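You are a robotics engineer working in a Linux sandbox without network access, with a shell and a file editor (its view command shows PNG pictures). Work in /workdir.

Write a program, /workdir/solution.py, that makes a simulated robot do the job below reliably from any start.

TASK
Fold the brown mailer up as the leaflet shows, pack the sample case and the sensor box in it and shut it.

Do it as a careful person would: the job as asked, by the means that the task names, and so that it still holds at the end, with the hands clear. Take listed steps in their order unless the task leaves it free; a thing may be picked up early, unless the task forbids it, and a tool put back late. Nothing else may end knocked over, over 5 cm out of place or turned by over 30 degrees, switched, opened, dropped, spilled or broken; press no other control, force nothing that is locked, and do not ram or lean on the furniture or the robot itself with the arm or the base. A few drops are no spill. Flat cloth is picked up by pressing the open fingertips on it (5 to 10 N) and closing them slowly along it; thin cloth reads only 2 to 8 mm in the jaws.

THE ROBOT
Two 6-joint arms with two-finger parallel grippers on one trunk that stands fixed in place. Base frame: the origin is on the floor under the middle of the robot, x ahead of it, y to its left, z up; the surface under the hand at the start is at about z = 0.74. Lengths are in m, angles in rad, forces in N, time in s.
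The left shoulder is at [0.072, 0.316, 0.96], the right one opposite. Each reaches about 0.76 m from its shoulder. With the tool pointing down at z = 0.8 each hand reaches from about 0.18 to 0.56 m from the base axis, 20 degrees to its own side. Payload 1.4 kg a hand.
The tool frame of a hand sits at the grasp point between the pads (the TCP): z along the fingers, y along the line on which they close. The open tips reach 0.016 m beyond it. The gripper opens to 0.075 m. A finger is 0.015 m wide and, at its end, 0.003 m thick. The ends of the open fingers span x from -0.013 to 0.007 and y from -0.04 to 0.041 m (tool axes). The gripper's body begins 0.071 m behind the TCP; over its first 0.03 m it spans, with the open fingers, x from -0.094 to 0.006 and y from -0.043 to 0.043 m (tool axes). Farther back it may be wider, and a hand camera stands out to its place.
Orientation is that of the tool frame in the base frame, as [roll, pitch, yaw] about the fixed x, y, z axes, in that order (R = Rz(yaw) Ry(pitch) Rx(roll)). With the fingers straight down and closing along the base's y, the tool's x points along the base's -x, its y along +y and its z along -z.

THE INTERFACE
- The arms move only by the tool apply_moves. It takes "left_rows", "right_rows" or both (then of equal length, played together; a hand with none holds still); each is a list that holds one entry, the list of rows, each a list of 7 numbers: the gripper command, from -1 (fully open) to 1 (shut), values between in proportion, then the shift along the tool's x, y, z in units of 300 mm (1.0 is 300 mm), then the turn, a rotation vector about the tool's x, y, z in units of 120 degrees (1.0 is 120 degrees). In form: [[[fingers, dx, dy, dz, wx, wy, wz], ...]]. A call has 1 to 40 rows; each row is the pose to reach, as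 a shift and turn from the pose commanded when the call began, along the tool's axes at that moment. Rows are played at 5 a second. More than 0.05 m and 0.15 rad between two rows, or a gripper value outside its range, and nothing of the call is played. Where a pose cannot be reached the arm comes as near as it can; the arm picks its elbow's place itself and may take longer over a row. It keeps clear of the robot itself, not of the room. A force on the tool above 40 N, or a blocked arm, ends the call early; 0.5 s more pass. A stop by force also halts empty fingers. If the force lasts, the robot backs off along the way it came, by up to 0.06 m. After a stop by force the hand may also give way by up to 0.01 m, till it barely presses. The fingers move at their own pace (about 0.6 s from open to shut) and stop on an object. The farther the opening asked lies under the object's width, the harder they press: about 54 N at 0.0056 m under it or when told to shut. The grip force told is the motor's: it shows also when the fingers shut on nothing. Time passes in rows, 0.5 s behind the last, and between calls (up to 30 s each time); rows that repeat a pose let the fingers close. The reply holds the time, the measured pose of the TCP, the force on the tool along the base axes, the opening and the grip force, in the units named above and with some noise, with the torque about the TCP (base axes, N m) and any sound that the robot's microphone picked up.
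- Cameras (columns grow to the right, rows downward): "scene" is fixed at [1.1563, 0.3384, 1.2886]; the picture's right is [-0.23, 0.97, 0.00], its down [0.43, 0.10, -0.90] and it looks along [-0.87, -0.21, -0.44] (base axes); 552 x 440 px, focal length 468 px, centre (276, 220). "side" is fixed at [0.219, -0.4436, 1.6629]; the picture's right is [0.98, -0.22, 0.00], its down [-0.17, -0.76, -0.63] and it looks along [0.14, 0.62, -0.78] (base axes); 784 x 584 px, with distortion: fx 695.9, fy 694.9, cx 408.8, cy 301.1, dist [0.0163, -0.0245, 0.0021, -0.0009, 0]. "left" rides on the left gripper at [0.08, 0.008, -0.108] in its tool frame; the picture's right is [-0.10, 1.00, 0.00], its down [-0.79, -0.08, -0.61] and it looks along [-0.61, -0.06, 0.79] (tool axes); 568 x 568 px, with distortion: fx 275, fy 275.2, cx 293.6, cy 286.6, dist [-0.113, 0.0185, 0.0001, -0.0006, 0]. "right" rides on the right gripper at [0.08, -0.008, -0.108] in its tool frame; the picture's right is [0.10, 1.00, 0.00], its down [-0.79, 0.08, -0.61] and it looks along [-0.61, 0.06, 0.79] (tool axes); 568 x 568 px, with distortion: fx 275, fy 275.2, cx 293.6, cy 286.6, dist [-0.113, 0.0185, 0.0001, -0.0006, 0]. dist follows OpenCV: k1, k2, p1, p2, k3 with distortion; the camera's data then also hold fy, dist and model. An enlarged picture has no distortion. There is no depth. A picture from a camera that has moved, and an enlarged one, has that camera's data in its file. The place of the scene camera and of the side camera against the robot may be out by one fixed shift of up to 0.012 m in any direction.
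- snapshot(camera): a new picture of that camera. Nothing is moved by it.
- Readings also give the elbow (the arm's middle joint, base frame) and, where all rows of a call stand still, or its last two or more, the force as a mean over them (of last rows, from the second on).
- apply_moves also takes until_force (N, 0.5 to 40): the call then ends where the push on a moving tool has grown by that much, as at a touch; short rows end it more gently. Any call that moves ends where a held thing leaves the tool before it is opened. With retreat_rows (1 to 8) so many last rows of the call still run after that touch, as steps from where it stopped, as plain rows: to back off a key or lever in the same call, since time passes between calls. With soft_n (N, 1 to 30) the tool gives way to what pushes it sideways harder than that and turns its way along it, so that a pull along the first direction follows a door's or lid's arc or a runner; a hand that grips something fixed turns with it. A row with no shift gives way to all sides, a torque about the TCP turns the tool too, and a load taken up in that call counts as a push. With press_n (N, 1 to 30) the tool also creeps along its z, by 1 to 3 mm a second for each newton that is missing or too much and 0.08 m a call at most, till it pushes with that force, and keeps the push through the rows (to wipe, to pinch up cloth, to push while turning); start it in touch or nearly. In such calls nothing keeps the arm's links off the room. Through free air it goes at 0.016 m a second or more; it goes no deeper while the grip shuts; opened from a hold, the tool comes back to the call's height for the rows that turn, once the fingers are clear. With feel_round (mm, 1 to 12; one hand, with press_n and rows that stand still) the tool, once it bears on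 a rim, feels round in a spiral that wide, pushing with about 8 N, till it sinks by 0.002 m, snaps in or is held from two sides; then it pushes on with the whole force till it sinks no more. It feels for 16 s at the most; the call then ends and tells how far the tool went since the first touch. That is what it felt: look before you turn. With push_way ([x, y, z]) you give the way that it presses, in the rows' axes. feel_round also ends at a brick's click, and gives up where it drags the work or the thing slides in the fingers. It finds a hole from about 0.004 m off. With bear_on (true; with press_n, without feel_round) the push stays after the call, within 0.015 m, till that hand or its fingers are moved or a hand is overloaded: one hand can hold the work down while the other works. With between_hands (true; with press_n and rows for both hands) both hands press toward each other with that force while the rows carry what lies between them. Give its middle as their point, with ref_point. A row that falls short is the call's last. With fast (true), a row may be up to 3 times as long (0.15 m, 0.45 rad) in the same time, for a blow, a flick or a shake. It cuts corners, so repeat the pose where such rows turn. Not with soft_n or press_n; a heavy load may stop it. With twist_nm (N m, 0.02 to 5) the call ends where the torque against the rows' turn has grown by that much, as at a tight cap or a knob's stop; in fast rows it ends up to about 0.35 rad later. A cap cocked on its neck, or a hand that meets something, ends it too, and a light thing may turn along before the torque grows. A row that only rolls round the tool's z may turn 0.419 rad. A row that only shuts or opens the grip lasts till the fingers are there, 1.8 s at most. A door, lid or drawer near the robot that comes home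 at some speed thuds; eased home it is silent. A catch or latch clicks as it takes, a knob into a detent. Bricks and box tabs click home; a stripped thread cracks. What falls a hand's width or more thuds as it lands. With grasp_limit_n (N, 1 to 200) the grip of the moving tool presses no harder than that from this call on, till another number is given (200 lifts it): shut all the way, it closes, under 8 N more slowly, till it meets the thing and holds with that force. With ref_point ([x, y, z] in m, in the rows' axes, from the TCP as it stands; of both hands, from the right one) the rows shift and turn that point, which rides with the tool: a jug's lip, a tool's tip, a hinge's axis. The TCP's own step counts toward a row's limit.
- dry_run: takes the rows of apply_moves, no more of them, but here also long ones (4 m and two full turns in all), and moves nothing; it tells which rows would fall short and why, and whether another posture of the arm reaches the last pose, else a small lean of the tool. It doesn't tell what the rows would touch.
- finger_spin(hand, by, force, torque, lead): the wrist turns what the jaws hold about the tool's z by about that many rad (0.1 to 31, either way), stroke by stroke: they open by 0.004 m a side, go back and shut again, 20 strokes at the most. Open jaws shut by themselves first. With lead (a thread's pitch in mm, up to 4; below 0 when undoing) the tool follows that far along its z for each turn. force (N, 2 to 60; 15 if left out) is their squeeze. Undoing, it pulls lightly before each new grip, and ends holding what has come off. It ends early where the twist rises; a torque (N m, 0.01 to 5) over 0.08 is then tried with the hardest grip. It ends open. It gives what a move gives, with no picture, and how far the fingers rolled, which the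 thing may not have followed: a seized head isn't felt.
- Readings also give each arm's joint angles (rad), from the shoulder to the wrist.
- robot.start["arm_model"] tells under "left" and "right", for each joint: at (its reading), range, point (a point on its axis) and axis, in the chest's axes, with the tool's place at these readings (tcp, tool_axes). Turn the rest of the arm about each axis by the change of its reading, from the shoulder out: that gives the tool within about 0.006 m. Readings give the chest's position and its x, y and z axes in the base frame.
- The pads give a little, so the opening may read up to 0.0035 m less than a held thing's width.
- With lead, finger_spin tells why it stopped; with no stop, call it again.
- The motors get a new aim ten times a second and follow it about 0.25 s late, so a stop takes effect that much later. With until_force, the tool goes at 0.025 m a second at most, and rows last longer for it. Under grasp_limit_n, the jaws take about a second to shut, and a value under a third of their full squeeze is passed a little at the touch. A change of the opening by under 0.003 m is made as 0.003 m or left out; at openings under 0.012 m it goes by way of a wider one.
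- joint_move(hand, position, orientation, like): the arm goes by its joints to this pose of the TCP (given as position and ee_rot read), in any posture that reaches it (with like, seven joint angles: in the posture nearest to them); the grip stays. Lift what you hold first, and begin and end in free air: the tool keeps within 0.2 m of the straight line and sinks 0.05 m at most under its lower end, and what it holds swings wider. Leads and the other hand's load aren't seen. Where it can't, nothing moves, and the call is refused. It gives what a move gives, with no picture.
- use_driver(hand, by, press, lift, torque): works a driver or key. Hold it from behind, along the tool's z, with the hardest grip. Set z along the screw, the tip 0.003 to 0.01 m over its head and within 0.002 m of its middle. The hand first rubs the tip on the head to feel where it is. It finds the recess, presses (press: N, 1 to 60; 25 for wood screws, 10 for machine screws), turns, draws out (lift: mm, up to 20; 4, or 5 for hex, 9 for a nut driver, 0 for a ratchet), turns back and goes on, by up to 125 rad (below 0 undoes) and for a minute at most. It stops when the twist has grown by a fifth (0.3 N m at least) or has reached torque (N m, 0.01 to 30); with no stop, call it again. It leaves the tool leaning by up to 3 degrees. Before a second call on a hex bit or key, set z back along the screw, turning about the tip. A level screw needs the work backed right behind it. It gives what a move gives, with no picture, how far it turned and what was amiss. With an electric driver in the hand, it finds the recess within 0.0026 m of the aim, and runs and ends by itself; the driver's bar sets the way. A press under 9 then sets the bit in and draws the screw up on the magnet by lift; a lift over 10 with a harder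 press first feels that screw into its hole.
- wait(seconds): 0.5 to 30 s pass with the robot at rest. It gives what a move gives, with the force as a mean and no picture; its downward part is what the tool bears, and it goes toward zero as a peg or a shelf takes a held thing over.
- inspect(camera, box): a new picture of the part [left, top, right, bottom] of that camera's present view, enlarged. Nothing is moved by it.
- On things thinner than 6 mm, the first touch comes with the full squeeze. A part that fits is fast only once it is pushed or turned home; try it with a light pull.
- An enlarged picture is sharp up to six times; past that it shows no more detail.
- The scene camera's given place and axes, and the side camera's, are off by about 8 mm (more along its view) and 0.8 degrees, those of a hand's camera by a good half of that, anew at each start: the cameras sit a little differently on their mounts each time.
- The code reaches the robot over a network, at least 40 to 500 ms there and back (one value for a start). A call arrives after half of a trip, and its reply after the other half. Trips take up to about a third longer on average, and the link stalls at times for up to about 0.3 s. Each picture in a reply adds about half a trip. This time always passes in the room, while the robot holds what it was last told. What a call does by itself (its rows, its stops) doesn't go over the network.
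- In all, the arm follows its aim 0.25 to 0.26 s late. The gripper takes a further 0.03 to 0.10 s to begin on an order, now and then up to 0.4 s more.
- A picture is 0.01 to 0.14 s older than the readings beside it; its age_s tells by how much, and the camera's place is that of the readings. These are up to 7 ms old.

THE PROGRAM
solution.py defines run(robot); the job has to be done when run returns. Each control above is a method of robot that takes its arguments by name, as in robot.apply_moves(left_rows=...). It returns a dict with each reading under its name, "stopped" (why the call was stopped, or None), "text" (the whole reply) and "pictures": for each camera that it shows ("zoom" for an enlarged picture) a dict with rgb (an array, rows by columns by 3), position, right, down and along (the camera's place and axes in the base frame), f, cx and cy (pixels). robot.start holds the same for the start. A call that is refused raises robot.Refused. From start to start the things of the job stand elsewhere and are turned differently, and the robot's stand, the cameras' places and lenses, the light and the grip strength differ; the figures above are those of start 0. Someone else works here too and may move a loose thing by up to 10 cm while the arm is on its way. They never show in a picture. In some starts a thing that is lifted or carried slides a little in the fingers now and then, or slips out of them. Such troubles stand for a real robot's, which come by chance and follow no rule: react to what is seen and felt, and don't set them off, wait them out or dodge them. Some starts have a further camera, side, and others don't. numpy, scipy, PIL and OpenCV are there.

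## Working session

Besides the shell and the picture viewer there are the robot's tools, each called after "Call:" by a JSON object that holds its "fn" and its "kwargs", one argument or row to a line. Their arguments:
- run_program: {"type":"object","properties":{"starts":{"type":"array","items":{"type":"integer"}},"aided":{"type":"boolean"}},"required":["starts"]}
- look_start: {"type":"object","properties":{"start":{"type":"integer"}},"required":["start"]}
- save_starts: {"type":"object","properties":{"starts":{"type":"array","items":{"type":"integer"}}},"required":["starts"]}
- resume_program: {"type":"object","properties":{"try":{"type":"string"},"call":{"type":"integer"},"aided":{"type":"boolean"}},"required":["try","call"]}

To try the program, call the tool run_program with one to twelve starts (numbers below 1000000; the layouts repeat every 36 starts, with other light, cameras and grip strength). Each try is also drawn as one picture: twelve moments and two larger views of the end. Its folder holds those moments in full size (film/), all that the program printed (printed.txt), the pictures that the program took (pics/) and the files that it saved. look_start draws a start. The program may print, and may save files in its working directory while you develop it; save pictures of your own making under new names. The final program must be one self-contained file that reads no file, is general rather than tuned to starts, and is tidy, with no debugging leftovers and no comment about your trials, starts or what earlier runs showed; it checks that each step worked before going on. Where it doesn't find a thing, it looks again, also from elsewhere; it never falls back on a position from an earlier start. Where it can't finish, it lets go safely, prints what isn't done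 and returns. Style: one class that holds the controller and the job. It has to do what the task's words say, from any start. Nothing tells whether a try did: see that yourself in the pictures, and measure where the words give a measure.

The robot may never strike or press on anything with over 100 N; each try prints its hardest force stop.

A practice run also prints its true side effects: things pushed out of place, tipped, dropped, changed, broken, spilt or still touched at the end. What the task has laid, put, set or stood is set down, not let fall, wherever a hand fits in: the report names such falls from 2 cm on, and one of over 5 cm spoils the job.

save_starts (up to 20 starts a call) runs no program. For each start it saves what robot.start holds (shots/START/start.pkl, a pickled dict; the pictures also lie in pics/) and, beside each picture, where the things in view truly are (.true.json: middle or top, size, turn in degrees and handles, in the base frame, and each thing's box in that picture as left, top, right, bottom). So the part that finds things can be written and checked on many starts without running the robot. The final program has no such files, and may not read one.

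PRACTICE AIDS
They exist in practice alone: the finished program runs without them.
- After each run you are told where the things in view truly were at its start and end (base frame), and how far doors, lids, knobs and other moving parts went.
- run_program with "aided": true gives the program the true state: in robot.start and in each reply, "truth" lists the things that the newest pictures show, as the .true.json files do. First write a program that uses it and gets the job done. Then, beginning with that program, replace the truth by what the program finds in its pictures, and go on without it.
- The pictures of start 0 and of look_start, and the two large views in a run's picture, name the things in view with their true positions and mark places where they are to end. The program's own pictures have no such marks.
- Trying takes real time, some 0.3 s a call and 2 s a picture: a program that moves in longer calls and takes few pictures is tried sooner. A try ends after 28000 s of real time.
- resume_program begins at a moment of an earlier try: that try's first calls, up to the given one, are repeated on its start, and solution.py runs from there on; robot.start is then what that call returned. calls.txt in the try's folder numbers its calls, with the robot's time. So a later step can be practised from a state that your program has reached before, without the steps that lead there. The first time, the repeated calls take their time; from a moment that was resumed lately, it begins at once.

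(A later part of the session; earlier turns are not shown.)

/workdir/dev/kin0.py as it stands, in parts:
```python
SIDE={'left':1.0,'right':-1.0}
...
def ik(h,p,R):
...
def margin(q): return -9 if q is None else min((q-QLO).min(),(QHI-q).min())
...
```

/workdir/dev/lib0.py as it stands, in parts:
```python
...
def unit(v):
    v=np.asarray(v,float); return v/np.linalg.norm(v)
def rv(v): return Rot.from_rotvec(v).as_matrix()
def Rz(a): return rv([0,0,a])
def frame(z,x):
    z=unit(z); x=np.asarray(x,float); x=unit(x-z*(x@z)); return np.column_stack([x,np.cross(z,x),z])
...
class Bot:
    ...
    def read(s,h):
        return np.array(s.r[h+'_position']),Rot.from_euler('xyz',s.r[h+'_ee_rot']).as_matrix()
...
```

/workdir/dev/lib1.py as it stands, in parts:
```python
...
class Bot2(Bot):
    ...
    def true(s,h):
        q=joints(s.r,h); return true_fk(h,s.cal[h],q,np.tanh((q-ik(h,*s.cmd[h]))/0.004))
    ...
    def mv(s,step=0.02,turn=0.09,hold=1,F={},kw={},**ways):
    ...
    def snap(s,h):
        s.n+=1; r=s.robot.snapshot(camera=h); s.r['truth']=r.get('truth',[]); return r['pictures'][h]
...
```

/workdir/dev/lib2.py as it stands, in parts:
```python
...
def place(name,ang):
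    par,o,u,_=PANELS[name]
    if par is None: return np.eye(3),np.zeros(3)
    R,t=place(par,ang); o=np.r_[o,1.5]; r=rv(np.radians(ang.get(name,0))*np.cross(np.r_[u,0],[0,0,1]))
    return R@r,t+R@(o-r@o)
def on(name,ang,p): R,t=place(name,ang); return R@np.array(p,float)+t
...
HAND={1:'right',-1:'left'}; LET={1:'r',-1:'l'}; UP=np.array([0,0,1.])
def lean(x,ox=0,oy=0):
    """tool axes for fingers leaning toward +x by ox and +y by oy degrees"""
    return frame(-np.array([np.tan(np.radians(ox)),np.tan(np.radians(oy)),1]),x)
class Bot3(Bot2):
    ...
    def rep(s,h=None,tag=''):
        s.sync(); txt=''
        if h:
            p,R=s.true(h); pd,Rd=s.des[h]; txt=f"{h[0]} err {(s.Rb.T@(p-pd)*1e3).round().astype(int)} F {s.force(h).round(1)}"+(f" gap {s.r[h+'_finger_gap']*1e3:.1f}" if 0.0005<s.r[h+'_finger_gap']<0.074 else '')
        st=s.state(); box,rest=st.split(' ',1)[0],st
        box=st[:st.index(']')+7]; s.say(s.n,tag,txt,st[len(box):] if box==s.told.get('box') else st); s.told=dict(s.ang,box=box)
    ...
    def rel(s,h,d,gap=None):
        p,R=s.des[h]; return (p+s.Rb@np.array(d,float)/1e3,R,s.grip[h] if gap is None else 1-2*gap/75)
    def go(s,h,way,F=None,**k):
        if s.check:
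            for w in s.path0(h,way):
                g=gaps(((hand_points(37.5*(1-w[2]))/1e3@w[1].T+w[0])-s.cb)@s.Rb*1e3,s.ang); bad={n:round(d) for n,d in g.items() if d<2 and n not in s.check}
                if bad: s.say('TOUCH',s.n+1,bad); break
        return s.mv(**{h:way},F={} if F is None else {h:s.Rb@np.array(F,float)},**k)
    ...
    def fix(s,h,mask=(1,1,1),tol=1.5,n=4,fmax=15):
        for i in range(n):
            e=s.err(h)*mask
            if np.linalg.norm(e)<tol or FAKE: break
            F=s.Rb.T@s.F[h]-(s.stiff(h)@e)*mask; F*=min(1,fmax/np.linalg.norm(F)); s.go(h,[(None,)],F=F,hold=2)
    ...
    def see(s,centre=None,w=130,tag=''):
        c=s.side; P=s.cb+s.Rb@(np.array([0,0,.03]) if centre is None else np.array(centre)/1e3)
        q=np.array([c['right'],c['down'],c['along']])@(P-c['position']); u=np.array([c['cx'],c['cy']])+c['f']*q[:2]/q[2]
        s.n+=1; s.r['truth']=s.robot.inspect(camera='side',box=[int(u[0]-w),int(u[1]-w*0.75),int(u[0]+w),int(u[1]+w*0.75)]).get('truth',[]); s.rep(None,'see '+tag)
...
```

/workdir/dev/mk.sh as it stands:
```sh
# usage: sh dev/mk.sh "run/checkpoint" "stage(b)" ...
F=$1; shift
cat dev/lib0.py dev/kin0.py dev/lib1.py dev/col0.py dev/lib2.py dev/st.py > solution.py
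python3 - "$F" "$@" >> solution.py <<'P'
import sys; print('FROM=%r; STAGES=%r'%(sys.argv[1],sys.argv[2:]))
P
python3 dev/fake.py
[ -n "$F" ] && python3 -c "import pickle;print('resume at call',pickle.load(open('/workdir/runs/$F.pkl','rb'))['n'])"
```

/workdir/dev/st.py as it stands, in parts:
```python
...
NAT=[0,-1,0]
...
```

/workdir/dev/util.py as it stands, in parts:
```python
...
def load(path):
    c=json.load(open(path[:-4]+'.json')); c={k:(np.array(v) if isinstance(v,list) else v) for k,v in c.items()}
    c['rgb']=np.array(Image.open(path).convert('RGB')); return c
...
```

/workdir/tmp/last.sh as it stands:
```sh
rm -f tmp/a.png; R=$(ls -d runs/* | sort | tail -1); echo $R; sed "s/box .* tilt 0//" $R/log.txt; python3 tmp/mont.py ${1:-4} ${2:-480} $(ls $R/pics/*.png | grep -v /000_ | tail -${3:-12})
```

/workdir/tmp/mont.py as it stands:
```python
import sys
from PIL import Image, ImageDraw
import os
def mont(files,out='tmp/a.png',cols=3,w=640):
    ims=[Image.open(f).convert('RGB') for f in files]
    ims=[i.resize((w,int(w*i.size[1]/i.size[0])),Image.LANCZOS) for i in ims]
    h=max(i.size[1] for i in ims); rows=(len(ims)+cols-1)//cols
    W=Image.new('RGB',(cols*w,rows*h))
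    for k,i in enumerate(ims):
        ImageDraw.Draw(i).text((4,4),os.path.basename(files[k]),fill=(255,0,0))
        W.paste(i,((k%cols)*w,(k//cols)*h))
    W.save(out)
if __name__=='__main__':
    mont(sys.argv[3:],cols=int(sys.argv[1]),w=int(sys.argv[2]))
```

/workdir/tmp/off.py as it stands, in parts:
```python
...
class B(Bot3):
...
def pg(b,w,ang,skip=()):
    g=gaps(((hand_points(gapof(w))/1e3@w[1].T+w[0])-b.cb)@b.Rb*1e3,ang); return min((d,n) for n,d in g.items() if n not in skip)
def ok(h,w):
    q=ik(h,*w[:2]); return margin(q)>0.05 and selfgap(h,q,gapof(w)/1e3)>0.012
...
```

```bash
cd /workdir && grep -H -E "=1[0-9][0-9]" -A2 runs/*/log.txt runs/*/printed.txt 2>/dev/null | sed -E 's/err \[[^]]*\]//; s/F \[[^]]*\]//; s/box .* tilt 0//' | cut -c1-170 | head -60; ls runs; python3 -c "
import json;d=json.load(open('shots/14/pics/000_scene.true.json'));
T=d if isinstance(d,list) else d.get('things',d)
for t in T[:4]: print(t)"
```

```text
runs/015_start9/log.txt:26 120 right tip [ 51.7 -92.6  55. ]  [-0.9  0.2 -0.3]  gap 0.0749  rfe=113
runs/015_start9/log.txt-27 rel right tip [153.6 -95.1  17.1]  [-0.6  0.7 -0.3]  gap 0.0749  rfe=57
runs/015_start9/log.txt:28 135 right tip [ 40.8 -92.4  49.4]  [-0.5  0.3 -0.5]  gap 0.0749  rfe=130
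runs/015_start9/log.txt-29 rel right tip [152.4 -94.4  17.5]  [-0.5  0.6 -0.3]  gap 0.0749  rfe=61
runs/015_start9/log.txt:30 150 right tip [ 32.  -91.9  40.9]  [-0.5  0.1 -0.3]  gap 0.0749  rfe=145
runs/015_start9/log.txt-31 rel right tip [152.8 -96.4  17.2]  [-0.7  0.4 -0.1]  gap 0.0749  rfe=61
runs/015_start9/log.txt-32 10s right tip [152.5 -95.3  17.9]  [-0.4  0.2 -0.2]  gap 0.0749  rfe=61
--
runs/021_start14/log.txt:19 swept r  gap 75 box [392.   1.] -90.0 rfe=132
runs/021_start14/log.txt-20 rel r  gap 75 box [392.   1.] -90.0 rfe=68
runs/021_start14/log.txt-CHECKPOINT ear1-1 20
--
runs/021_start14/log.txt:27 swept r  gap 75 box [392.   1.] -90.0 rbe=130
runs/021_start14/log.txt-28 rel r  gap 75 box [392.   1.] -90.0 rbe=66
runs/021_start14/log.txt-CHECKPOINT ear11 28
--
runs/022_start14/log.txt:36 75 [4.1, -4.6, 3.3] [0.0, 0.05, -0.02] 5.9 r  gap 6 box [334. -12.] -119.0 rbe=100 bw=23
runs/022_start14/log.txt-   > right hand out of reach, approached as far as the arm can: row 3 (row 3: the arm would meet the robot's body; short by 0.008 m and 0.035 rad
--
runs/032_start14/log.txt:19 swept r    rbe=131
runs/032_start14/log.txt-20 rel r    rbe=67
runs/032_start14/log.txt-CHECKPOINT ear11 20
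003_start0
004_start9
005_start14
005_start30
005_start9
006_start9
007_start9
008_start9
009_start9
010_start9
011_start9
012_start9
013_start9
014_start9
015_start9
016_start9
017_start9
018_start14
019_start14
020_start14
021_start14
022_start14
023_start14
024_start14
025_start14
026_start14
027_start14
028_start14
029_start14
030_start14
031_start14
032_start14
033_start14
{'name': 'brown mailer', 'centre': [0.366, 0.078, 0.741], 'size': [0.216, 0.133, 0.003], 'yaw': -94.0, 'tilt': 0, 'foot_top_z': [0.74, 0.743], 'box': [255, 248, 379, 308]}
{'name': 'sample case', 'centre': [0.484, 0.337, 0.749], 'size': [0.12, 0.056, 0.019], 'yaw': -36.0, 'tilt': 0, 'foot_top_z': [0.74, 0.759], 'box': [135, 302, 222, 362]}
{'name': 'brown mailer inside', 'top': [0.37, 0.078, 0.743], 'size': [0.172, 0.106], 'yaw': -94.0}
{'name': 'sensor box', 'centre': [0.458, -0.275, 0.75], 'size': [0.1, 0.045, 0.02], 'yaw': -55.0, 'tilt': 0, 'foot_top_z': [0.74, 0.76], 'box': [300, 200, 336, 222]}
```

```bash
cd /workdir && cat >> dev/st.py <<'E'
def face(b):
    h='right'; R=lean(NAT); b.go(h,[b.P([105,30,90],R,75)],step=0.02)
    for z,d in((8,40),(8,30),(8,20),(8,10),(28,20),(28,10),(44,5)):
        P=lambda g,up=0:b.P([105,69-6-d,z+up],R,g)
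        b.go(h,[P(70)],step=0.01); b.fix(h,n=2); b.go(h,[P(0)],hold=4); b.snap(h); b.rep(h,f'z{z} d{d} {b.ang["rbe"]} {b.r[h+"_finger_gap"]}'); b.go(h,[P(70)],hold=3,F=[0,0,0])
E
sh dev/mk.sh 032_start14/ear11 "face(b)"
```

```text
== face(b)

resume at call 20
```

Call:
{"fn": "resume_program", "kwargs": {
  "try": "032_start14",
  "call": 20,
  "aided": true
}}

```text
start 14: the program ran to its end; ended at 97 s after 41 calls; force stops 0; side effects: mailer is still touched; picture: runs/034_start14/film.png
truly, at the start (base frame, m): brown mailer middle [0.366, 0.078, 0.741], turned -94.0 degrees; sample case middle [0.484, 0.337, 0.749], turned -36.0 degrees; brown mailer inside top [0.37, 0.078, 0.743], turned -94.0 degrees; sensor box middle [0.458, -0.275, 0.75], turned -55.0 degrees; brown mailer right wall top middle [0.352, -0.098, 0.741], turned to 0.0 degrees (shut 90.0, open 0.0); brown mailer right outer wall middle [0.355, -0.062, 0.741], turned to 0.0 degrees (shut 90.0, open 0.0); brown mailer right inner wall middle [0.349, -0.133, 0.741], turned to 0.0 degrees (shut 90.0, open 0.0); brown mailer right front ear middle [0.258, -0.049, 0.741], turned to -0.0 degrees (shut 90.0, open 0.0); brown mailer right back ear middle [0.453, -0.063, 0.741], turned to 0.0 degrees (shut 90.0, open 0.0); brown mailer front wall middle [0.267, 0.086, 0.741], turned to 0.0 degrees (shut 90.0, open 0.0); brown mailer back wall middle [0.465, 0.071, 0.741], turned to -0.0 degrees (shut 90.0, open 0.0); brown mailer right lid wing middle [0.554, -0.058, 0.741], turned to 0.0 degrees (shut 90.0, open 0.0); brown mailer left inner wall middle [0.382, 0.29, 0.741], turned to 0.0 degrees (shut 90.0, open 0.0); brown mailer lid middle [0.562, 0.063,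 0.741], turned to -0.0 degrees (shut 90.0, open 0.0); brown mailer left front ear middle [0.278, 0.22, 0.741], turned to -0.0 degrees (shut 90.0, open 0.0); brown mailer left wall top middle [0.379, 0.255, 0.741], turned to 0.0 degrees (shut 90.0, open 0.0)
truly, at the end (base frame, m): brown mailer middle [0.392, 0.001, 0.741], turned -90.0 degrees; sample case middle [0.484, 0.337, 0.749], turned -36.0 degrees; brown mailer inside top [0.396, 0.001, 0.743], turned -90.0 degrees; sensor box middle [0.466, -0.292, 0.75], turned -59.0 degrees; brown mailer right back ear middle [0.489, -0.115, 0.769], turned to 67.3 degrees (shut 90.0, open 0.0); brown mailer left outer wall middle [0.392, 0.142, 0.742], turned to 0.0 degrees (shut 90.0, open 0.0); brown mailer right outer wall middle [0.391, -0.14, 0.742], turned to 0.0 degrees (shut 90.0, open 0.0); brown mailer back wall middle [0.491, 0.001, 0.741], turned to -0.0 degrees (shut 90.0, open 0.0); brown mailer right wall top middle [0.391, -0.176, 0.742], turned to 0.1 degrees (shut 90.0, open 0.0); brown mailer left back ear middle [0.49, 0.136, 0.742], turned to 0.0 degrees (shut 90.0, open 0.0); brown mailer left wall top middle [0.392, 0.178, 0.742], turned to -0.0 degrees (shut 90.0, open 0.0); brown mailer front wall middle [0.293, 0.001, 0.742], turned to 0.0 degrees (shut 90.0, open 0.0); brown mailer right inner wall middle [0.391, -0.211, 0.742], turned to 0.1 degrees (shut 90.0, open 0.0); brown mailer left front ear middle [0.294, 0.136, 0.742], turned to 0.0 degrees (shut 90.0, open 0.0); brown mailer right lid wing middle [0.589, -0.121, 0.742], turned to 0.0 degrees (shut 90.0, open 0.0); brown mailer left inner wall middle [0.392, 0.213, 0.742], turned to -0.0 degrees (shut 90.0, open 0.0)
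truly, parts that move: brown mailer right wall top turns from 90 (shut) to 0 (open) degrees: 0 at the start, 0 to 0.1 on the way, 0.1 at the end; brown mailer right outer wall turns from 90 (shut) to 0 (open) degrees: 0 at the start, 0 to 0 on the way, 0 at the end; brown mailer right inner wall turns from 90 (shut) to 0 (open) degrees: 0 at the start, 0 to 0.1 on the way, 0.1 at the end; brown mailer right front ear turns from 90 (shut) to 0 (open) degrees: -0 at the start, -0 to -0 on the way, 0 at the end; brown mailer right back ear turns from 90 (shut) to 0 (open) degrees: 0 at the start, 0 to 131 on the way, 67.3 at the end; brown mailer front wall turns from 90 (shut) to 0 (open) degrees: 0 at the start, 0 to 0 on the way, 0 at the end; brown mailer back wall turns from 90 (shut) to 0 (open) degrees: -0 at the start, -0 to -0 on the way, -0 at the end; brown mailer right lid wing turns from 90 (shut) to 0 (open) degrees: 0 at the start, 0 to 0 on the way, 0 at the end
```

```bash
cd /workdir && sh tmp/last.sh 4 400 7
```

```text
runs/034_start14
== face(b)
26 z8 d40 67.3 0.0 r err [ 1 -1 -2] F [-0.  -0.   1.1]  rbe=88
32 z8 d30 88.1 0.0 r err [1 2 1] F [-0.5 -0.  -0.7]  
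37 z8 d20 89.0 0.0007 r err [0 2 1] F [-0.   0.2 -0.9] gap 0.7  
42 z8 d10 89.2 0.0013 r err [0 0 0] F [-0.   0.1 -0.4] gap 1.3  
48 z28 d20 89.6 0.0 r err [ 1 -1  3] F [-0.5  0.5  1.3]  rbe=67
54 z28 d10 67.3 0.0013 r err [-1  1 -1] F [-0.2  0.2 -0.1] gap 1.3  rbe=90
60 z44 d5 89.8 0.0018 r err [1 1 6] F [-0.3  0.4 -0. ] gap 1.8  
CHECKPOINT face 61
```

```bash
cd /workdir && cp dev/st.py dev/st_old.py && cat > dev/st.py <<'E'
FAKE=False
NAT=[0,-1,0]
def hold(b,s,xy,x=NAT,F=20,ox=0,oy=0,z=120):
    h=HAND[s]; R=lean(x,ox,oy); xy=list(xy)
    b.go(h,[b.P(xy+[z],R,0),b.P(xy+[20],R,0)],F=[0,0,0],step=0.03); b.go(h,[b.P(xy+[4],R,0)],step=0.006,hold=0)
    b.go(h,[(None,)],F=[0,0,-F],hold=3)
def free(b,s,z=110):
    h=HAND[s]; b.go(h,[(None,)],F=[0,0,0],hold=3); b.go(h,[b.rel(h,[0,0,z])],step=0.03)
def park(b,s): b.go(HAND[s],[(np.array([0.33,-0.33*s,0.92]),b.Rb@lean(NAT))],step=0.04)
def item(b,h,p,yaw,q,yaw2):
    def W(p,yaw,z,gap):
        x=Rz(np.radians(yaw))@[1,0,0]; x=x*np.sign(x@([0.06,0.3*SIDE[h],0]-np.r_[p,0])); R=frame(-UP,x); return (np.r_[p,0.74+z/1e3]-0.016*R[:,2],R,1-2*gap/75)
    b.go(h,[W(p,yaw,100,75),W(p,yaw,30,75)],step=0.04); b.go(h,[W(p,yaw,6,75)],step=0.008); b.go(h,[W(p,yaw,6,0)],hold=6,kw=dict(grasp_limit_n=12)); b.rep(h,'grasp')
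    b.go(h,[W(p,yaw,60,0),W(q,yaw2,60,0),W(q,yaw2,20,0)],step=0.02); b.go(h,[W(q,yaw2,5,0)],step=0.005); b.go(h,[W(q,yaw2,5,75)],hold=3,kw=dict(grasp_limit_n=200)); b.go(h,[W(q,yaw2,150,75)],step=0.04)
def clear(b): item(b,'right',[0.458,-0.275],-55,[0.36,-0.44],0); item(b,'left',[0.484,0.337],-36,[0.40,0.45],0)
def drag(b,X=0.39,Y=0.0):
    R=lean(NAT,0,-18); pts={'left':[-90,0],'right':[90,0]}
    b.mv(**{h:[b.P(p+[120],R,0),b.P(p+[20],R,0)] for h,p in pts.items()},step=0.03)
    b.mv(**{h:[b.P(p+[4],R,0)] for h,p in pts.items()},step=0.006)
    b.mv(**{h:[(None,)] for h in pts},F={h:[0,0,-3] for h in pts},hold=3); b.see()
    for i in range(3):
        D=Rz(-np.pi/2)@b.Rb.T; c=np.array([X,Y,0.74])
        b.mv(**{h:[(c+D@(b.des[h][0]-b.cb),D@b.des[h][1])] for h in pts},step=0.008); b.rep()
        if FAKE: b.cb=c; b.Rb=Rz(-np.pi/2)
    b.mv(**{h:[b.rel(h,[0,0,100])] for h in pts},F={h:[0,0,0] for h in pts}); b.see()
def arcpose(b,O,u,x,gap):
    O=np.array(O,float); u=np.array(u,float); sy=np.sign(frame(-UP,x)[:,1]@u)
    def P(a,r,t,dz=0,gap=gap):
        a,t=np.radians([a,t]); return b.P(O+r*(np.cos(a)*u+np.sin(a)*UP)+dz*UP,frame(-np.cos(t)*UP-np.sin(t)*u,x),gap,(0,sy*gap/2,16))
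    return P
def pry(b,s,O,u,x,r,A=35,f=6,t=5):
    h=HAND[s]; P=arcpose(b,O,u,x,75); u=np.array(u,float)
    b.go(h,[P(0,r+12,t,100),P(0,r+12,t,15)],step=0.03); b.go(h,[P(0,r+9,t,-1),P(0,r,t,-1)],step=0.003,hold=0)
    b.go(h,[(None,)],F=-f*u-2*UP,hold=3); b.snap(h); a=np.radians(A)
    b.go(h,[P(a,r,t) for a in np.linspace(0,A,4)[1:]],step=0.008,F=-f*(np.cos(a/2)*u+np.sin(a/2)*UP)); b.rep(h,'pried')
    b.go(h,[P(A,r+25,t)],F=[0,0,0]); b.rep(h,'rel'); return P
def sweep(b,s,P,r0,r,A):
    h=HAND[s]; b.go(h,[P(15,r0+25,25),P(0,r0+15,25,6)]+[P(a,r,25,3) for a in range(0,A+1,15)],step=0.008); b.rep(h,'swept')
    b.go(h,[P(a,r,25,3) for a in range(A,59,-15)]+[P(50,r0+15,25),P(55,r0+35,15,10)],step=0.015); b.rep(h,'rel')
def ear(b,s,t):
    P=pry(b,s,[105*s,92*t,0],[s,0,0],NAT,62); sweep(b,s,P,62,48,135)
    if FAKE: b.ang[LET[s]+('be' if t>0 else 'fe')]=65
def ears(b,s):
    park(b,s); hold(b,-s,[-45*s,20],NAT,28,ox=-20*s); ear(b,s,1); ear(b,s,-1); free(b,-s); park(b,s)
def earpose(b,s,t,l0,d=35,r=35,e=90):
    w='bw' if t>0 else 'fw'; n=LET[s]+w[0]+'e'; a0=b.ang.get(w,0)
    def P(a,gap,up=0,dz=0):
        R=lean(NAT,0,l0-t*(a-a0)); return b.P(on(n,{w:a,n:e},[s*(105+d),t*(66.5+r),1.5])-R[:,2]*up+dz*UP,R,gap)
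    return P
def flappose(b,s,y=0,depth=32):
    n=LET[s]
    def P(o,k,gap,up=0):
        R0,t=place(n+'iw',{n+'ow':o,n+'wt':k,n+'iw':k}); R=frame(R0@[-s,0,0],NAT); return b.P(R0@[s*(242-depth+up),y,1.5]+t,R,gap)
    return P
def flap(b,s,A=112):
    h,g=HAND[s],HAND[-s]; E=earpose(b,s,-1,0,e=80); P=flappose(b,s); c=(b.cb,b.Rb); park(b,s)
    b.go(g,[E(0,60,90),E(0,60)],step=0.025); b.go(g,[E(0,0)],hold=4); b.rep(g,'pinch')
    p=P(15,15,75); out=lambda d,z:(p[0]+b.Rb@[s*d/1e3,0,z/1e3],p[1],p[2])
    b.go(h,[out(45,60),out(45,0)],step=0.03); b.go(g,[E(0,0,0,28)],step=0.006); b.go(h,[p],step=0.008); b.snap(h); b.rep(h,'in'); b.cb,b.Rb=c
    b.go(h,[P(15,15,0)],hold=4); b.rep(h,'pinch'); b.cb,b.Rb=c
    b.go(g,[E(0,0,0,3)],step=0.006); b.go(g,[E(0,60,0,3)],hold=3); b.go(g,[E(0,60,80)],step=0.025); b.rep(h,'alone')
    hold(b,-s,[-45*s,0],NAT,20,ox=-20*s,z=110); b.see([100*s,0,30]); P=flappose(b,s)
    b.go(h,[P(45,2,0)],step=0.008); b.rep(h); b.go(h,[P(o,2,0) for o in np.linspace(45,A,6)],step=0.012); b.rep(h,'top')
    b.go(h,[P(o,2,0) for o in np.linspace(A,60,5)],step=0.015); b.go(h,[P(60,2,50)],hold=3); b.go(h,[P(60,2,50,55)],step=0.02); b.see([100*s,0,30]); free(b,-s)
    if FAKE: b.ang[LET[s]+'ow']=55
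E
sh dev/mk.sh "" "clear(b)" "drag(b)" "ears(b,1)" "ears(b,-1)" "flap(b,1)" "flap(b,-1)"
```

```text
== clear(b)
== drag(b)
== ears(b,1)
== ears(b,-1)
== flap(b,1)
LIMIT right [0.6947 1.0836 0.7846 1.5662 1.8749 0.7159]
== flap(b,-1)
LIMIT left [0.7225 1.0796 0.7819 1.5478 1.9227 0.7552]
CLEARANCE 109 ((0.005417427871746372), (19), (17))
LIMIT left [0.7225 1.0796 0.7819 1.5478 1.9227 0.7552]
CLEARANCE 110 ((0.0054174278717467605), (19), (17))
```

```bash
cd /workdir && sed -i 's/R=frame(R0@\[-s,0,0\],NAT); return b.P(R0@\[s\*(242-depth+up),y,1.5\]+t,R,gap)/R=frame(R0@[-s,0.3*o\/110,0],NAT); return b.P(R0@[s*(242-depth+up),y,1.5]+t,R,gap)/; s/hold(b,-s,\[-45\*s,0\],NAT,20,ox=-20\*s,z=110)/hold(b,-s,[-45*s,0],NAT,20,ox=-27*s,z=110)/' dev/st.py && sh dev/mk.sh "" "clear(b)" "drag(b)" "ears(b,1)" "ears(b,-1)" "flap(b,1)" "flap(b,-1)"
```

```text
== clear(b)
== drag(b)
== ears(b,1)
== ears(b,-1)
== flap(b,1)
== flap(b,-1)
```

Call:
{"fn": "run_program", "kwargs": {
  "starts": [14],
  "aided": true
}}

```text
start 14: the program ran to its end; ended at 255 s after 115 calls; force stops 0; side effects: none; picture: runs/035_start14/film.png
truly, at the start (base frame, m): brown mailer middle [0.366, 0.078, 0.741], turned -94.0 degrees; sample case middle [0.484, 0.337, 0.749], turned -36.0 degrees; brown mailer inside top [0.37, 0.078, 0.743], turned -94.0 degrees; sensor box middle [0.458, -0.275, 0.75], turned -55.0 degrees; brown mailer right wall top middle [0.352, -0.098, 0.741], turned to 0.0 degrees (shut 90.0, open 0.0); brown mailer right outer wall middle [0.355, -0.062, 0.741], turned to 0.0 degrees (shut 90.0, open 0.0); brown mailer right inner wall middle [0.349, -0.133, 0.741], turned to 0.0 degrees (shut 90.0, open 0.0); brown mailer right front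 ear middle [0.258, -0.049, 0.741], turned to -0.0 degrees (shut 90.0, open 0.0); brown mailer right back ear middle [0.453, -0.063, 0.741], turned to 0.0 degrees (shut 90.0, open 0.0); brown mailer front wall middle [0.267, 0.086, 0.741], turned to 0.0 degrees (shut 90.0, open 0.0); brown mailer back wall middle [0.465, 0.071, 0.741], turned to -0.0 degrees (shut 90.0, open 0.0); brown mailer right lid wing middle [0.554, -0.058, 0.741], turned to 0.0 degrees (shut 90.0, open 0.0); brown mailer left inner wall middle [0.382, 0.29, 0.741], turned to 0.0 degrees (shut 90.0, open 0.0); brown mailer lid middle [0.562, 0.063, 0.741], turned to -0.0 degrees (shut 90.0, open 0.0); brown mailer left front ear middle [0.278, 0.22, 0.741], turned to -0.0 degrees (shut 90.0, open 0.0); brown mailer left wall top middle [0.379, 0.255, 0.741], turned to 0.0 degrees (shut 90.0, open 0.0)
truly, at the end (base frame, m): brown mailer middle [0.386, 0.013, 0.741], turned -84.0 degrees; sample case middle [0.397, 0.453, 0.749], turned 1.0 degrees; brown mailer inside top [0.39, 0.014, 0.743], turned -84.0 degrees; sensor box middle [0.356, -0.441, 0.75], turned 1.0 degrees; brown mailer left inner wall middle [0.369, 0.18, 0.827], turned to 5.6 degrees (shut 90.0, open 0.0); brown mailer left wall top middle [0.371, 0.162, 0.796], turned to 2.6 degrees (shut 90.0, open 0.0); brown mailer right inner wall middle [0.404, -0.157, 0.824], turned to 8.6 degrees (shut 90.0, open 0.0); brown mailer right wall top middle [0.402, -0.14, 0.793], turned to 5.0 degrees (shut 90.0, open 0.0); brown mailer right outer wall middle [0.4, -0.116, 0.766], turned to 48.2 degrees (shut 90.0, open 0.0); brown mailer left outer wall middle [0.373, 0.141, 0.767], turned to 52.5 degrees (shut 90.0, open 0.0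); brown mailer right back ear middle [0.496, -0.093, 0.769], turned to 66.2 degrees (shut 90.0, open 0.0); brown mailer right front ear middle [0.301, -0.113, 0.769], turned to 67.7 degrees (shut 90.0, open 0.0); brown mailer back wall middle [0.485, 0.024, 0.742], turned to 0.0 degrees (shut 90.0, open 0.0); brown mailer left front ear middle [0.277, 0.119, 0.769], turned to 68.2 degrees (shut 90.0, open 0.0); brown mailer front wall middle [0.288, 0.003, 0.742], turned to 0.0 degrees (shut 90.0, open 0.0); brown mailer left back ear middle [0.471, 0.139, 0.769], turned to 66.7 degrees (shut 90.0, open 0.0)
truly, parts that move: brown mailer right wall top turns from 90 (shut) to 0 (open) degrees: 0 at the start, 0 to 19.3 on the way, 5 at the end; brown mailer right outer wall turns from 90 (shut) to 0 (open) degrees: 0 at the start, -4.4 to 103.3 on the way, 48.2 at the end; brown mailer right inner wall turns from 90 (shut) to 0 (open) degrees: 0 at the start, 0 to 28.3 on the way, 8.6 at the end; brown mailer right front ear turns from 90 (shut) to 0 (open) degrees: -0 at the start, -0 to 132.9 on the way, 67.7 at the end; brown mailer right back ear turns from 90 (shut) to 0 (open) degrees: 0 at the start, 0 to 130.1 on the way, 66.2 at the end; brown mailer front wall turns from 90 (shut) to 0 (open) degrees: 0 at the start, -3 to 0.1 on the way, 0 at the end; brown mailer back wall turns from 90 (shut) to 0 (open) degrees: -0 at the start, -0 to 2.1 on the way, 0 at the end; brown mailer right lid wing turns from 90 (shut) to 0 (open) degrees: 0 at the start, 0 to 0 on the way, 0 at the end
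```

```bash
cd /workdir && sh tmp/last.sh 4 400 8
```

```text
runs/035_start14
== clear(b)
3 grasp r err [ 1 -2 -1] F [-0.2 -0.1 -0.1] gap 44.0 box [366.  78.] -94.0 
10 grasp l err [ 2 -1 -1] F [-0.7 -0.2 -1.9] gap 56.1  
CHECKPOINT clear 14
== drag(b)
18 see    
19   box [384.  32.] -92.0 
20   box [391.   6.] -90.0 
21   box [392.   1.] -90.0 
23 see   box [392.  -1.] -90.0 
CHECKPOINT drag 23
== ears(b,1)
32 pried r err [ 1 -2 -6] F [-5.6 -0.4 -0.6]  rbe=25
33 rel r err [-2 -5 -4] F [ 0.7  0.1 -0.2]  rbe=7
34 swept r err [ 5 -1 -1] F [-0.9  0.2  0.3]  rbe=130
35 rel r err [-4 -2  0] F [ 0.8 -0.2  0.6]  rbe=67
40 pried r err [ 0 -3 -1] F [-4.6  0.7  0.6]  rfe=34
41 rel r err [-3 -1  1] F [0.8 0.4 0.2]  rfe=12
42 swept r err [ 3 -2 -2] F [-1.6  0.4 -1.5]  rfe=133
43 rel r err [-1  2  2] F [-0.2 -0.4 -1.4]  rfe=68
CHECKPOINT ears1 46
== ears(b,-1)
55 pried l err [-1 -1 -3] F [ 5.6 -0.3 -0.8]  lbe=30
56 rel l err [ 2 -3 -2] F [-0.6  0.   0.6]  lbe=9
57 swept l err [-6  0  0] F [ 1.6  0.2 -1.5]  lbe=131
58 rel l err [4 0 0] F [-0.6 -0.3  0.2]  lbe=67
63 pried l err [ 0 -1 -1] F [4.8 0.4 0.3]  lfe=34
64 rel l err [ 2 -3 -1] F [-1.3  0.4  2.8]  lfe=12
65 swept l err [-4 -3 -3] F [ 1.   0.3 -0.4]  lfe=133
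66 rel l err [ 0 -1  1] F [-0.5 -0.3  0.2]  lfe=68
CHECKPOINT ears-1 69
== flap(b,1)
72 pinch l err [-2 -4 -1] F [ 0.2  0.2 -0.3] gap 2.2 box [390.  -5.] -90.0 rfe=89
76 in r err [-1 -2 -2] F [0.3 0.2 1.2] box [390.  -8.] -90.0 tilt 4 rfe=85
77 pinch r err [-1 -4  2] F [-1.4  0.2 -2.1] gap 2.2 box [383.   3.] -88.0 tilt 4 riw=28 rwt=19 row=-4 fw=-3
80 alone r err [-2  1  1] F [ 0.  -0.9 -0.5] gap 2.2 box [389.   3.] -88.0 tilt 2 riw=20 rwt=14 row=10 rfe=68 bw=2
84 see   box [391.   2.] -87.0 row=12
85  r err [ 8 -4 -9] F [-1.8  0.8  1.6] gap 2.2  riw=12 rwt=9 row=30
86 top r err [ 8 -2  4] F [-2.2  0.1  3.3] gap 2.2  riw=9 rwt=5 row=103
90 see    row=50
CHECKPOINT flap1 92
== flap(b,-1)
95 pinch r err [ 0 -3 -1] F [-0.3  0.3 -0.5] gap 2.2 box [389.   7.] -87.0 lfe=89
99 in l err [-1 -1 -2] F [0.5 0.3 0.4] box [391.  10.] -87.0 tilt 5 lfe=83
100 pinch l err [ 2 -3  2] F [ 1.3  0.1 -2.4] gap 2.2 box [387.   5.] -87.0 tilt 4 liw=23 lwt=17 fw=-2
103 alone l err [3 3 1] F [ 0.  -1.2 -1.1] gap 2.2 box [393.   7.] -87.0 tilt 2 liw=17 lfe=68 lwt=12 low=13
107 see   box [393.   8.] -88.0 liw=14 lwt=10 low=21
108  l err [  2  -9 -10] F [-1.6  0.3  2.9] gap 2.2 box [390.   9.] -86.0 liw=7 lwt=5 low=39
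109 top l err [-13  -6  -5] F [ 4.6  0.4 10.4] gap 2.2 box [385.  12.] -83.0 low=106
113 see   box [386.  13.] -84.0 low=52
CHECKPOINT flap-1 115
```

View /workdir/tmp/a.png

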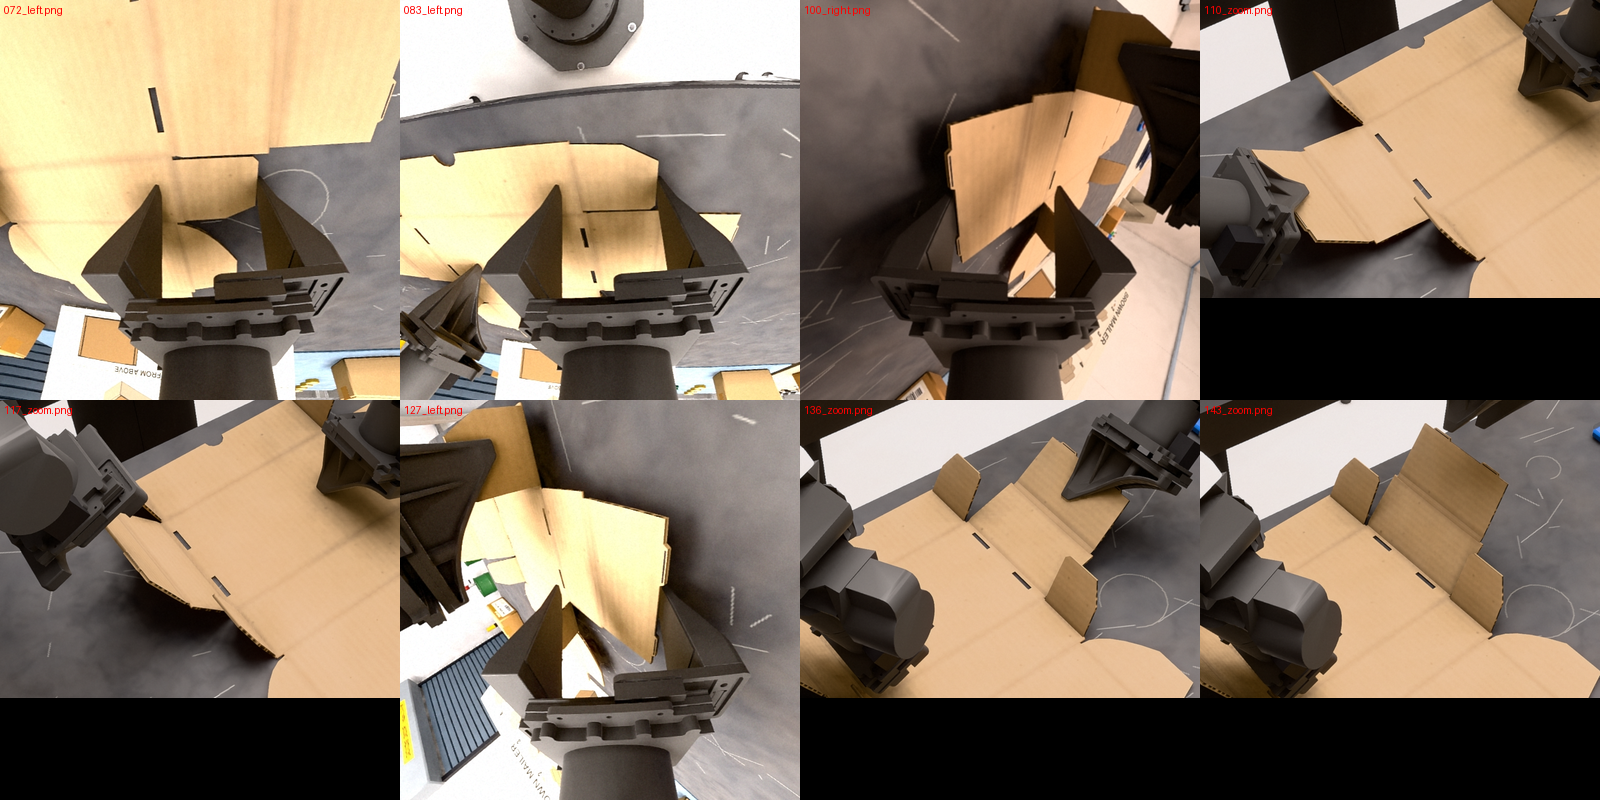

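```bash
cd /workdir && ls runs/035_start14/
```

```text
calls.txt
clear.pkl
drag.pkl
ears-1.pkl
ears1.pkl
film
film.png
flap-1.pkl
flap1.pkl
log.txt
pics
printed.txt
solution.py
```

```bash
cd /workdir && cat > tmp/c.py <<'E'
exec(open('/workdir/tmp/off.py').read())
def ep(b,s,t,a0,l0,d,r):
    w='bw' if t>0 else 'fw'; n=LET[s]+w[0]+'e'
    R0,_=place(n,{w:a0,n:90}); T=R0.T@lean(NAT,0,l0)
    def P(a,e,gap=0,up=0):
        R,tt=place(n,{w:a,n:e}); return b.P(R@[s*(105+d),t*(66.5+r),1.5]+tt-(R@T)[:,2]*up,R@T,gap)
    return P,w,n
base=dict(rfe=67,rbe=67,lfe=67,lbe=67,row=50,low=50,rwt=5,riw=8,lwt=5,liw=8)
for X in(0.37,0.39,0.41,0.43):
  b=B(X)
  for t,a0,oth in((-1,0,{}),(-1,25,{}),(1,0,dict(fw=90,rfe=88,lfe=88)),(1,28,dict(fw=90,rfe=88,lfe=88))):
    res=[]
    for e0,e1 in((80,90),(80,105),(90,90),(100,100)):
      for l0 in range(-50,31,5):
        P,w,n=ep(b,1,t,a0,l0,38,35); ang=dict(base,**oth); ang[w]=a0
        if not(ok('right',P(a0,e0,60)) and ok('right',P(a0,e0,60,45))) or pg(b,P(a0,e0,50),ang,(n,))[0]<3: continue
        for a in range(a0,100,3):
            e=e0+(e1-e0)*min(1,(a-a0)/60); A=dict(ang,**{w:a,n:e}); g=pg(b,P(a,e),A,(n,))
            if not ok('right',P(a,e)) or g[0]<4: break
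        res.append((a-3,l0,e0,e1,g[1] if g[0]<4 else 'kin'))
    res.sort(reverse=True); print(X,t,a0,res[:4])
E
python3 tmp/c.py
```

```text
0.37 -1 0 [(42, -5, 90, 90, 'rwt'), (36, 0, 90, 90, 'rwt'), (36, -5, 100, 100, 'kin'), (33, 0, 100, 100, 'kin')]
0.37 -1 25 [(64, -10, 100, 100, 'kin'), (64, -10, 90, 90, 'rbe'), (64, -10, 80, 105, 'kin'), (64, -10, 80, 90, 'riw')]
0.37 1 0 [(69, 5, 80, 105, 'table'), (69, 5, 80, 90, 'table'), (66, 0, 90, 90, 'table'), (66, 0, 80, 90, 'table')]
0.37 1 28 [(91, 10, 80, 105, 'rfe'), (91, 10, 80, 90, 'rfe'), (88, 5, 90, 90, 'rfe'), (88, 5, 80, 105, 'rfe')]
0.39 -1 0 [(42, -10, 90, 90, 'kin'), (39, -5, 90, 90, 'kin'), (39, -10, 100, 100, 'kin'), (33, 0, 90, 90, 'kin')]
0.39 -1 25 [(70, -15, 80, 90, 'rbe'), (67, -15, 90, 90, 'rbe'), (67, -15, 80, 105, 'kin'), (64, -10, 90, 90, 'rbe')]
0.39 1 0 [(69, 5, 80, 105, 'table'), (69, 5, 80, 90, 'table'), (66, 0, 90, 90, 'table'), (66, 0, 80, 90, 'table')]
0.39 1 28 [(88, 5, 80, 105, 'rfe'), (88, 5, 80, 90, 'rfe'), (85, 0, 90, 90, 'rfe'), (85, 0, 80, 105, 'rfe')]
0.41 -1 0 [(45, -15, 90, 90, 'kin'), (45, -15, 80, 90, 'kin'), (39, -10, 90, 90, 'kin'), (39, -15, 100, 100, 'kin')]
0.41 -1 25 [(76, -25, 90, 90, 'rbe'), (76, -25, 80, 90, 'rbe'), (73, -25, 100, 100, 'kin'), (73, -25, 80, 105, 'kin')]
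0.41 1 0 [(66, 0, 80, 90, 'table'), (63, 0, 80, 105, 'table'), (60, -5, 90, 90, 'table'), (60, -5, 80, 105, 'table')]
0.41 1 28 [(85, 0, 90, 90, 'rfe'), (85, 0, 80, 105, 'rfe'), (85, 0, 80, 90, 'rfe'), (85, -5, 90, 90, 'table')]
0.43 -1 0 [(51, -25, 90, 90, 'kin'), (51, -25, 80, 90, 'kin'), (45, -20, 90, 90, 'kin'), (45, -20, 80, 90, 'kin')]
0.43 -1 25 [(76, -30, 90, 90, 'kin'), (76, -30, 80, 90, 'kin'), (73, -25, 90, 90, 'kin'), (73, -25, 80, 90, 'kin')]
0.43 1 0 [(60, -5, 80, 105, 'table'), (60, -5, 80, 90, 'table'), (57, -10, 90, 90, 'table'), (57, -10, 80, 90, 'table')]
0.43 1 28 [(85, 0, 80, 105, 'rfe'), (85, 0, 80, 90, 'rfe'), (85, -5, 90, 90, 'table'), (85, -5, 80, 90, 'table')]
```

```bash
cd /workdir && cat >> dev/st.py <<'E'
def ep(b,s,t,a0,l0,d=38,r=35):
    w='bw' if t>0 else 'fw'; n=LET[s]+w[0]+'e'
    R0,_=place(n,{w:a0,n:90}); T=R0.T@lean(NAT,0,l0)
    def P(a,e,gap=0,up=0):
        R,tt=place(n,{w:a,n:e}); return b.P(R@[s*(105+d),t*(66.5+r),1.5]+tt-(R@T)[:,2]*up,R@T,gap)
    return P,w,n
def crank(b,s,t,l0,A,e0=80,e1=90,keep=False,F=5):
    h=HAND[s]; w='bw' if t>0 else 'fw'; a0=b.ang.get(w,0); P,w,n=ep(b,s,t,a0,l0); p=P(a0,e0,50,50)
    b.go(h,[(p[0]+[0,0,0.05],p[1],p[2]),p],step=0.03); b.go(h,[P(a0,e0,50)],step=0.012); b.go(h,[P(a0,e0)],hold=4); b.snap(h); b.rep(h,'pinch'); b.cb,b.Rb=c=b.cb,b.Rb
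    path=[(a0+(A-a0)*k,e0+(e1-e0)*k) for k in np.linspace(0,1,9)[1:]]
    b.go(h,[P(*v) for v in path],step=0.006,F=[0,0,-F]); b.snap(h); b.rep(h,'top'); b.cb,b.Rb=c
    if FAKE: b.ang[w]=A if keep else 0.55*A-5
    if keep: return P
    a1=0.55*A-3; b.go(h,[P(a,e1) for a in np.linspace(A,a1,4)[1:]],step=0.01); b.go(h,[P(a1,e1,50)],hold=3,F=[0,0,0]); b.go(h,[P(a1,e1,50,60)],step=0.02); b.go(h,[b.rel(h,[0,0,40])]); b.see(w=150)
def walls(b): park(b,-1); crank(b,1,-1,-8,42,90,90); crank(b,1,1,3,65)
def frontup(b):
    h='right'; park(b,1); hold(b,-1,[-55,25],NAT,25,ox=-20); a0=b.ang['fw']
    P=arcpose(b,[45,-66.5,0],[0,-1,0],[1,0,0],75)
    b.go(h,[P(0,72,10,110),P(0,72,25,20),P(0,70,25,6)],step=0.025); b.go(h,[P(0,55,25,6),P(10,50,25,4)],step=0.006); b.snap(h); b.rep(h,'in')
    b.go(h,[P(a,42,25,2) for a in range(25,66,10)],step=0.006,F=[0,2,1]); b.rep(h,'swept')
    def Q(a,gap,off=0,up=0):
        R,t=place('fw',{'fw':a}); return b.P(R@[45,-66.5-40-up,1.5+off]+t,frame(R@[0,1,0],[1,0,0]),gap)
    b.go(h,[Q(65,g,g/2-1.5) for g in(60,45,30,15)]+[Q(65,0)],step=0.004,hold=3); b.rep(h,'pinch')
    b.go(h,[Q(a,0) for a in(75,85,93)],step=0.006,F=[0,0,-8]); b.rep(h,'up'); free(b,-1); b.see(w=150)
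    if FAKE: b.ang.update(fw=92,lfe=88,rfe=88)
def dpose(b,roll,up=0,gap=52):
    y=gap/2+1; z=47+(y-4.5)*14/25.5
    return b.P([-107,-y,z+up],lean([-1,0,0],0,-roll),gap,(0,y*np.sign(frame(-UP,[-1,0,0])[1,1])*-1,16))
def dfirst(b):
    h='left'; b.go(h,[dpose(b,14,90),dpose(b,14,15)],step=0.025); b.fix(h,(1,1,0)); b.snap(h); b.rep(h,'over')
    b.go(h,[dpose(b,14,0)],step=0.004); b.go(h,[(None,)],F=[0,0,-10],hold=3); b.rep(h,'press')
    h='right'; b.go(h,[b.rel(h,[0,0,0],50)],F=[0,0,0],hold=3); b.go(h,[b.rel(h,[0,0,70])],step=0.02); b.see([-60,0,40],110)
def dsecond(b):
    P=crank(b,1,1,5,91,80,92,keep=True); h='left'; b.see([-60,0,40],110)
    b.go(h,[dpose(b,0)],turn=0.04,F=[0,0,-18],hold=3); b.snap(h); b.rep(h,'both')
    h='right'; b.go(h,[P(91,92,24)],hold=4,F=[0,0,0]); b.go(h,[P(91,92,24,70)],step=0.015); b.go(h,[b.rel(h,[0,0,50])]); b.see(w=150)
def rollpose(b,s,y=0):
    n=LET[s]; sy=np.sign(frame(-UP,NAT)[0,1])*s
    def T(x,z,t,gap):
        t=np.radians(t); return b.P([s*x,y,z],frame([-s*np.sin(t),0,-np.cos(t)],NAT),gap,(0,-sy*gap/2,16))
    def P(o,k,t,gap,rho=42,off=1):
        x,_,z=on(n+'iw',{n+'ow':o,n+'wt':k,n+'iw':k},[s*(180+rho),0,-off]); return T(s*x,z,t,gap)
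    return T,P
def roll(b,s):
    h=HAND[s]; T,P=rollpose(b,s); o=b.ang[LET[s]+'ow']
    b.go(h,[T(215,190,20,45),T(225,90,42,45)],step=0.03); b.go(h,[P(o,7,42,45,off=8)],step=0.015)
    b.go(h,[P(65,10,32,45),P(80,14,24,45),P(91,20,18,45)],step=0.008); b.snap(h); b.rep(h,'upright')
    b.go(h,[P(91,k,15,48) for k in(28,36,45)],step=0.008,F=[-s,0,-2]); b.snap(h); b.rep(h,'level')
    b.go(h,[T(66,52,10,46),T(68,32,5,44)],step=0.006,F=[0,0,-3]); b.snap(h); b.rep(h,'down')
    b.go(h,[T(112-g,28,0,g) for g in(38,32,26,20,14)],step=0.003,F=[0,0,-1]); b.snap(h); b.rep(h,'near')
    b.go(h,[T(105,28,0,0)],hold=5); b.rep(h,'squeeze'); b.go(h,[(None,)],F=[0,0,-15],hold=4); b.snap(h); b.rep(h,'push')
    b.go(h,[T(85,28,0,40)],hold=3,F=[0,0,0]); b.go(h,[T(85,150,0,40)],step=0.02); b.see([80*s,0,40],110)
E
sh dev/mk.sh "035_start14/flap-1" "drag(b,0.395)" "walls(b)" "frontup(b)" "dfirst(b)" "dsecond(b)" "roll(b,1)"
```

```text
== drag(b,0.395)
== walls(b)

resume at call 115Traceback (most recent call last):
  File "/workdir/dev/fake.py", line 17, in <module>
    try: run(Fake(14))
         ~~~^^^^^^^^^^
  File "<string>", line 283, in run
  File "<string>", line 1, in <module>
  File "<string>", line 363, in walls
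  File "<string>", line 357, in crank
  File "<string>", line 249, in go
  File "<string>", line 117, in mv
  File "<string>", line 109, in solve
AssertionError: ('unreachable', 'right', 136, array([0.123 , 0.105 , 0.1538]))
```

```bash
cd /workdir && python3 - <<'E'
s=open('dev/st.py').read()
s=s.replace("b.go(h,[(p[0]+[0,0,0.05],p[1],p[2]),p],step=0.03)","b.go(h,[over(b,h,p),p],step=0.03)")
s=s.replace("b.go(h,[P(a1,e1,50,60)],step=0.02); b.go(h,[b.rel(h,[0,0,40])])","b.go(h,[P(a1,e1,50,50),over(b,h,P(a1,e1,50,50))],step=0.02)")
s=s.replace("b.go(h,[P(91,92,24,70)],step=0.015); b.go(h,[b.rel(h,[0,0,50])])","b.go(h,[P(91,92,24,60),over(b,h,P(91,92,24,60))],step=0.015)")
s=s.replace("pts={'left':[-90,0],'right':[90,0]}","pts={'left':[-78,0],'right':[78,0]}")
s+='''def over(b,h,p,dz=0.05):
    for a in range(0,60,4):
        u=unit((p[0]-[0.06,0.3*SIDE[h],0])*[1,1,0]); q=(p[0]+[0,0,dz]-u*a/1000,rv(np.radians(a)*np.cross(u,UP))@p[1],p[2])
        if margin(ik(h,*q[:2]))>0.1: return q
'''
open('dev/st.py','w').write(s)
E
sh dev/mk.sh "035_start14/flap-1" "drag(b,0.395)" "walls(b)" "frontup(b)" "dfirst(b)" "dsecond(b)" "roll(b,1)"
```

```text
== drag(b,0.395)
CLEARANCE 116 ((-0.008569185554177301), (19), (19))
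CLEARANCE 117 ((-0.008461651799432049), (19), (19))
CLEARANCE 118 ((-0.007271275962586303), (19), (19))
CLEARANCE 120 ((-0.003756098219605389), (19), (19))
CLEARANCE 121 ((0.0014469892978736243), (19), (19))
CLEARANCE 122 ((0.001447604965463617), (19), (19))
CLEARANCE 123 ((-0.0021022104378444068), (19), (19))
== walls(b)
== frontup(b)
CLEARANCE 155 ((-0.001863667728091066), (16), (19))
CLEARANCE 156 ((-0.005483249665948271), (16), (19))
CLEARANCE 157 ((-0.019092126389389005), (37), (19))
== dfirst(b)
CLEARANCE 159 ((-0.044819460486572205), (18), (17))
CLEARANCE 161 ((-0.047117586022089555), (18), (17))
CLEARANCE 162 ((-0.04315107454795574), (18), (18))
CLEARANCE 163 ((-0.05177834986129552), (18), (18))
CLEARANCE 164 ((-0.04801342800778413), (17), (18))
== dsecond(b)
CLEARANCE 166 ((-0.044836934094889536), (18), (28))
== roll(b,1)

resume at call 115
```

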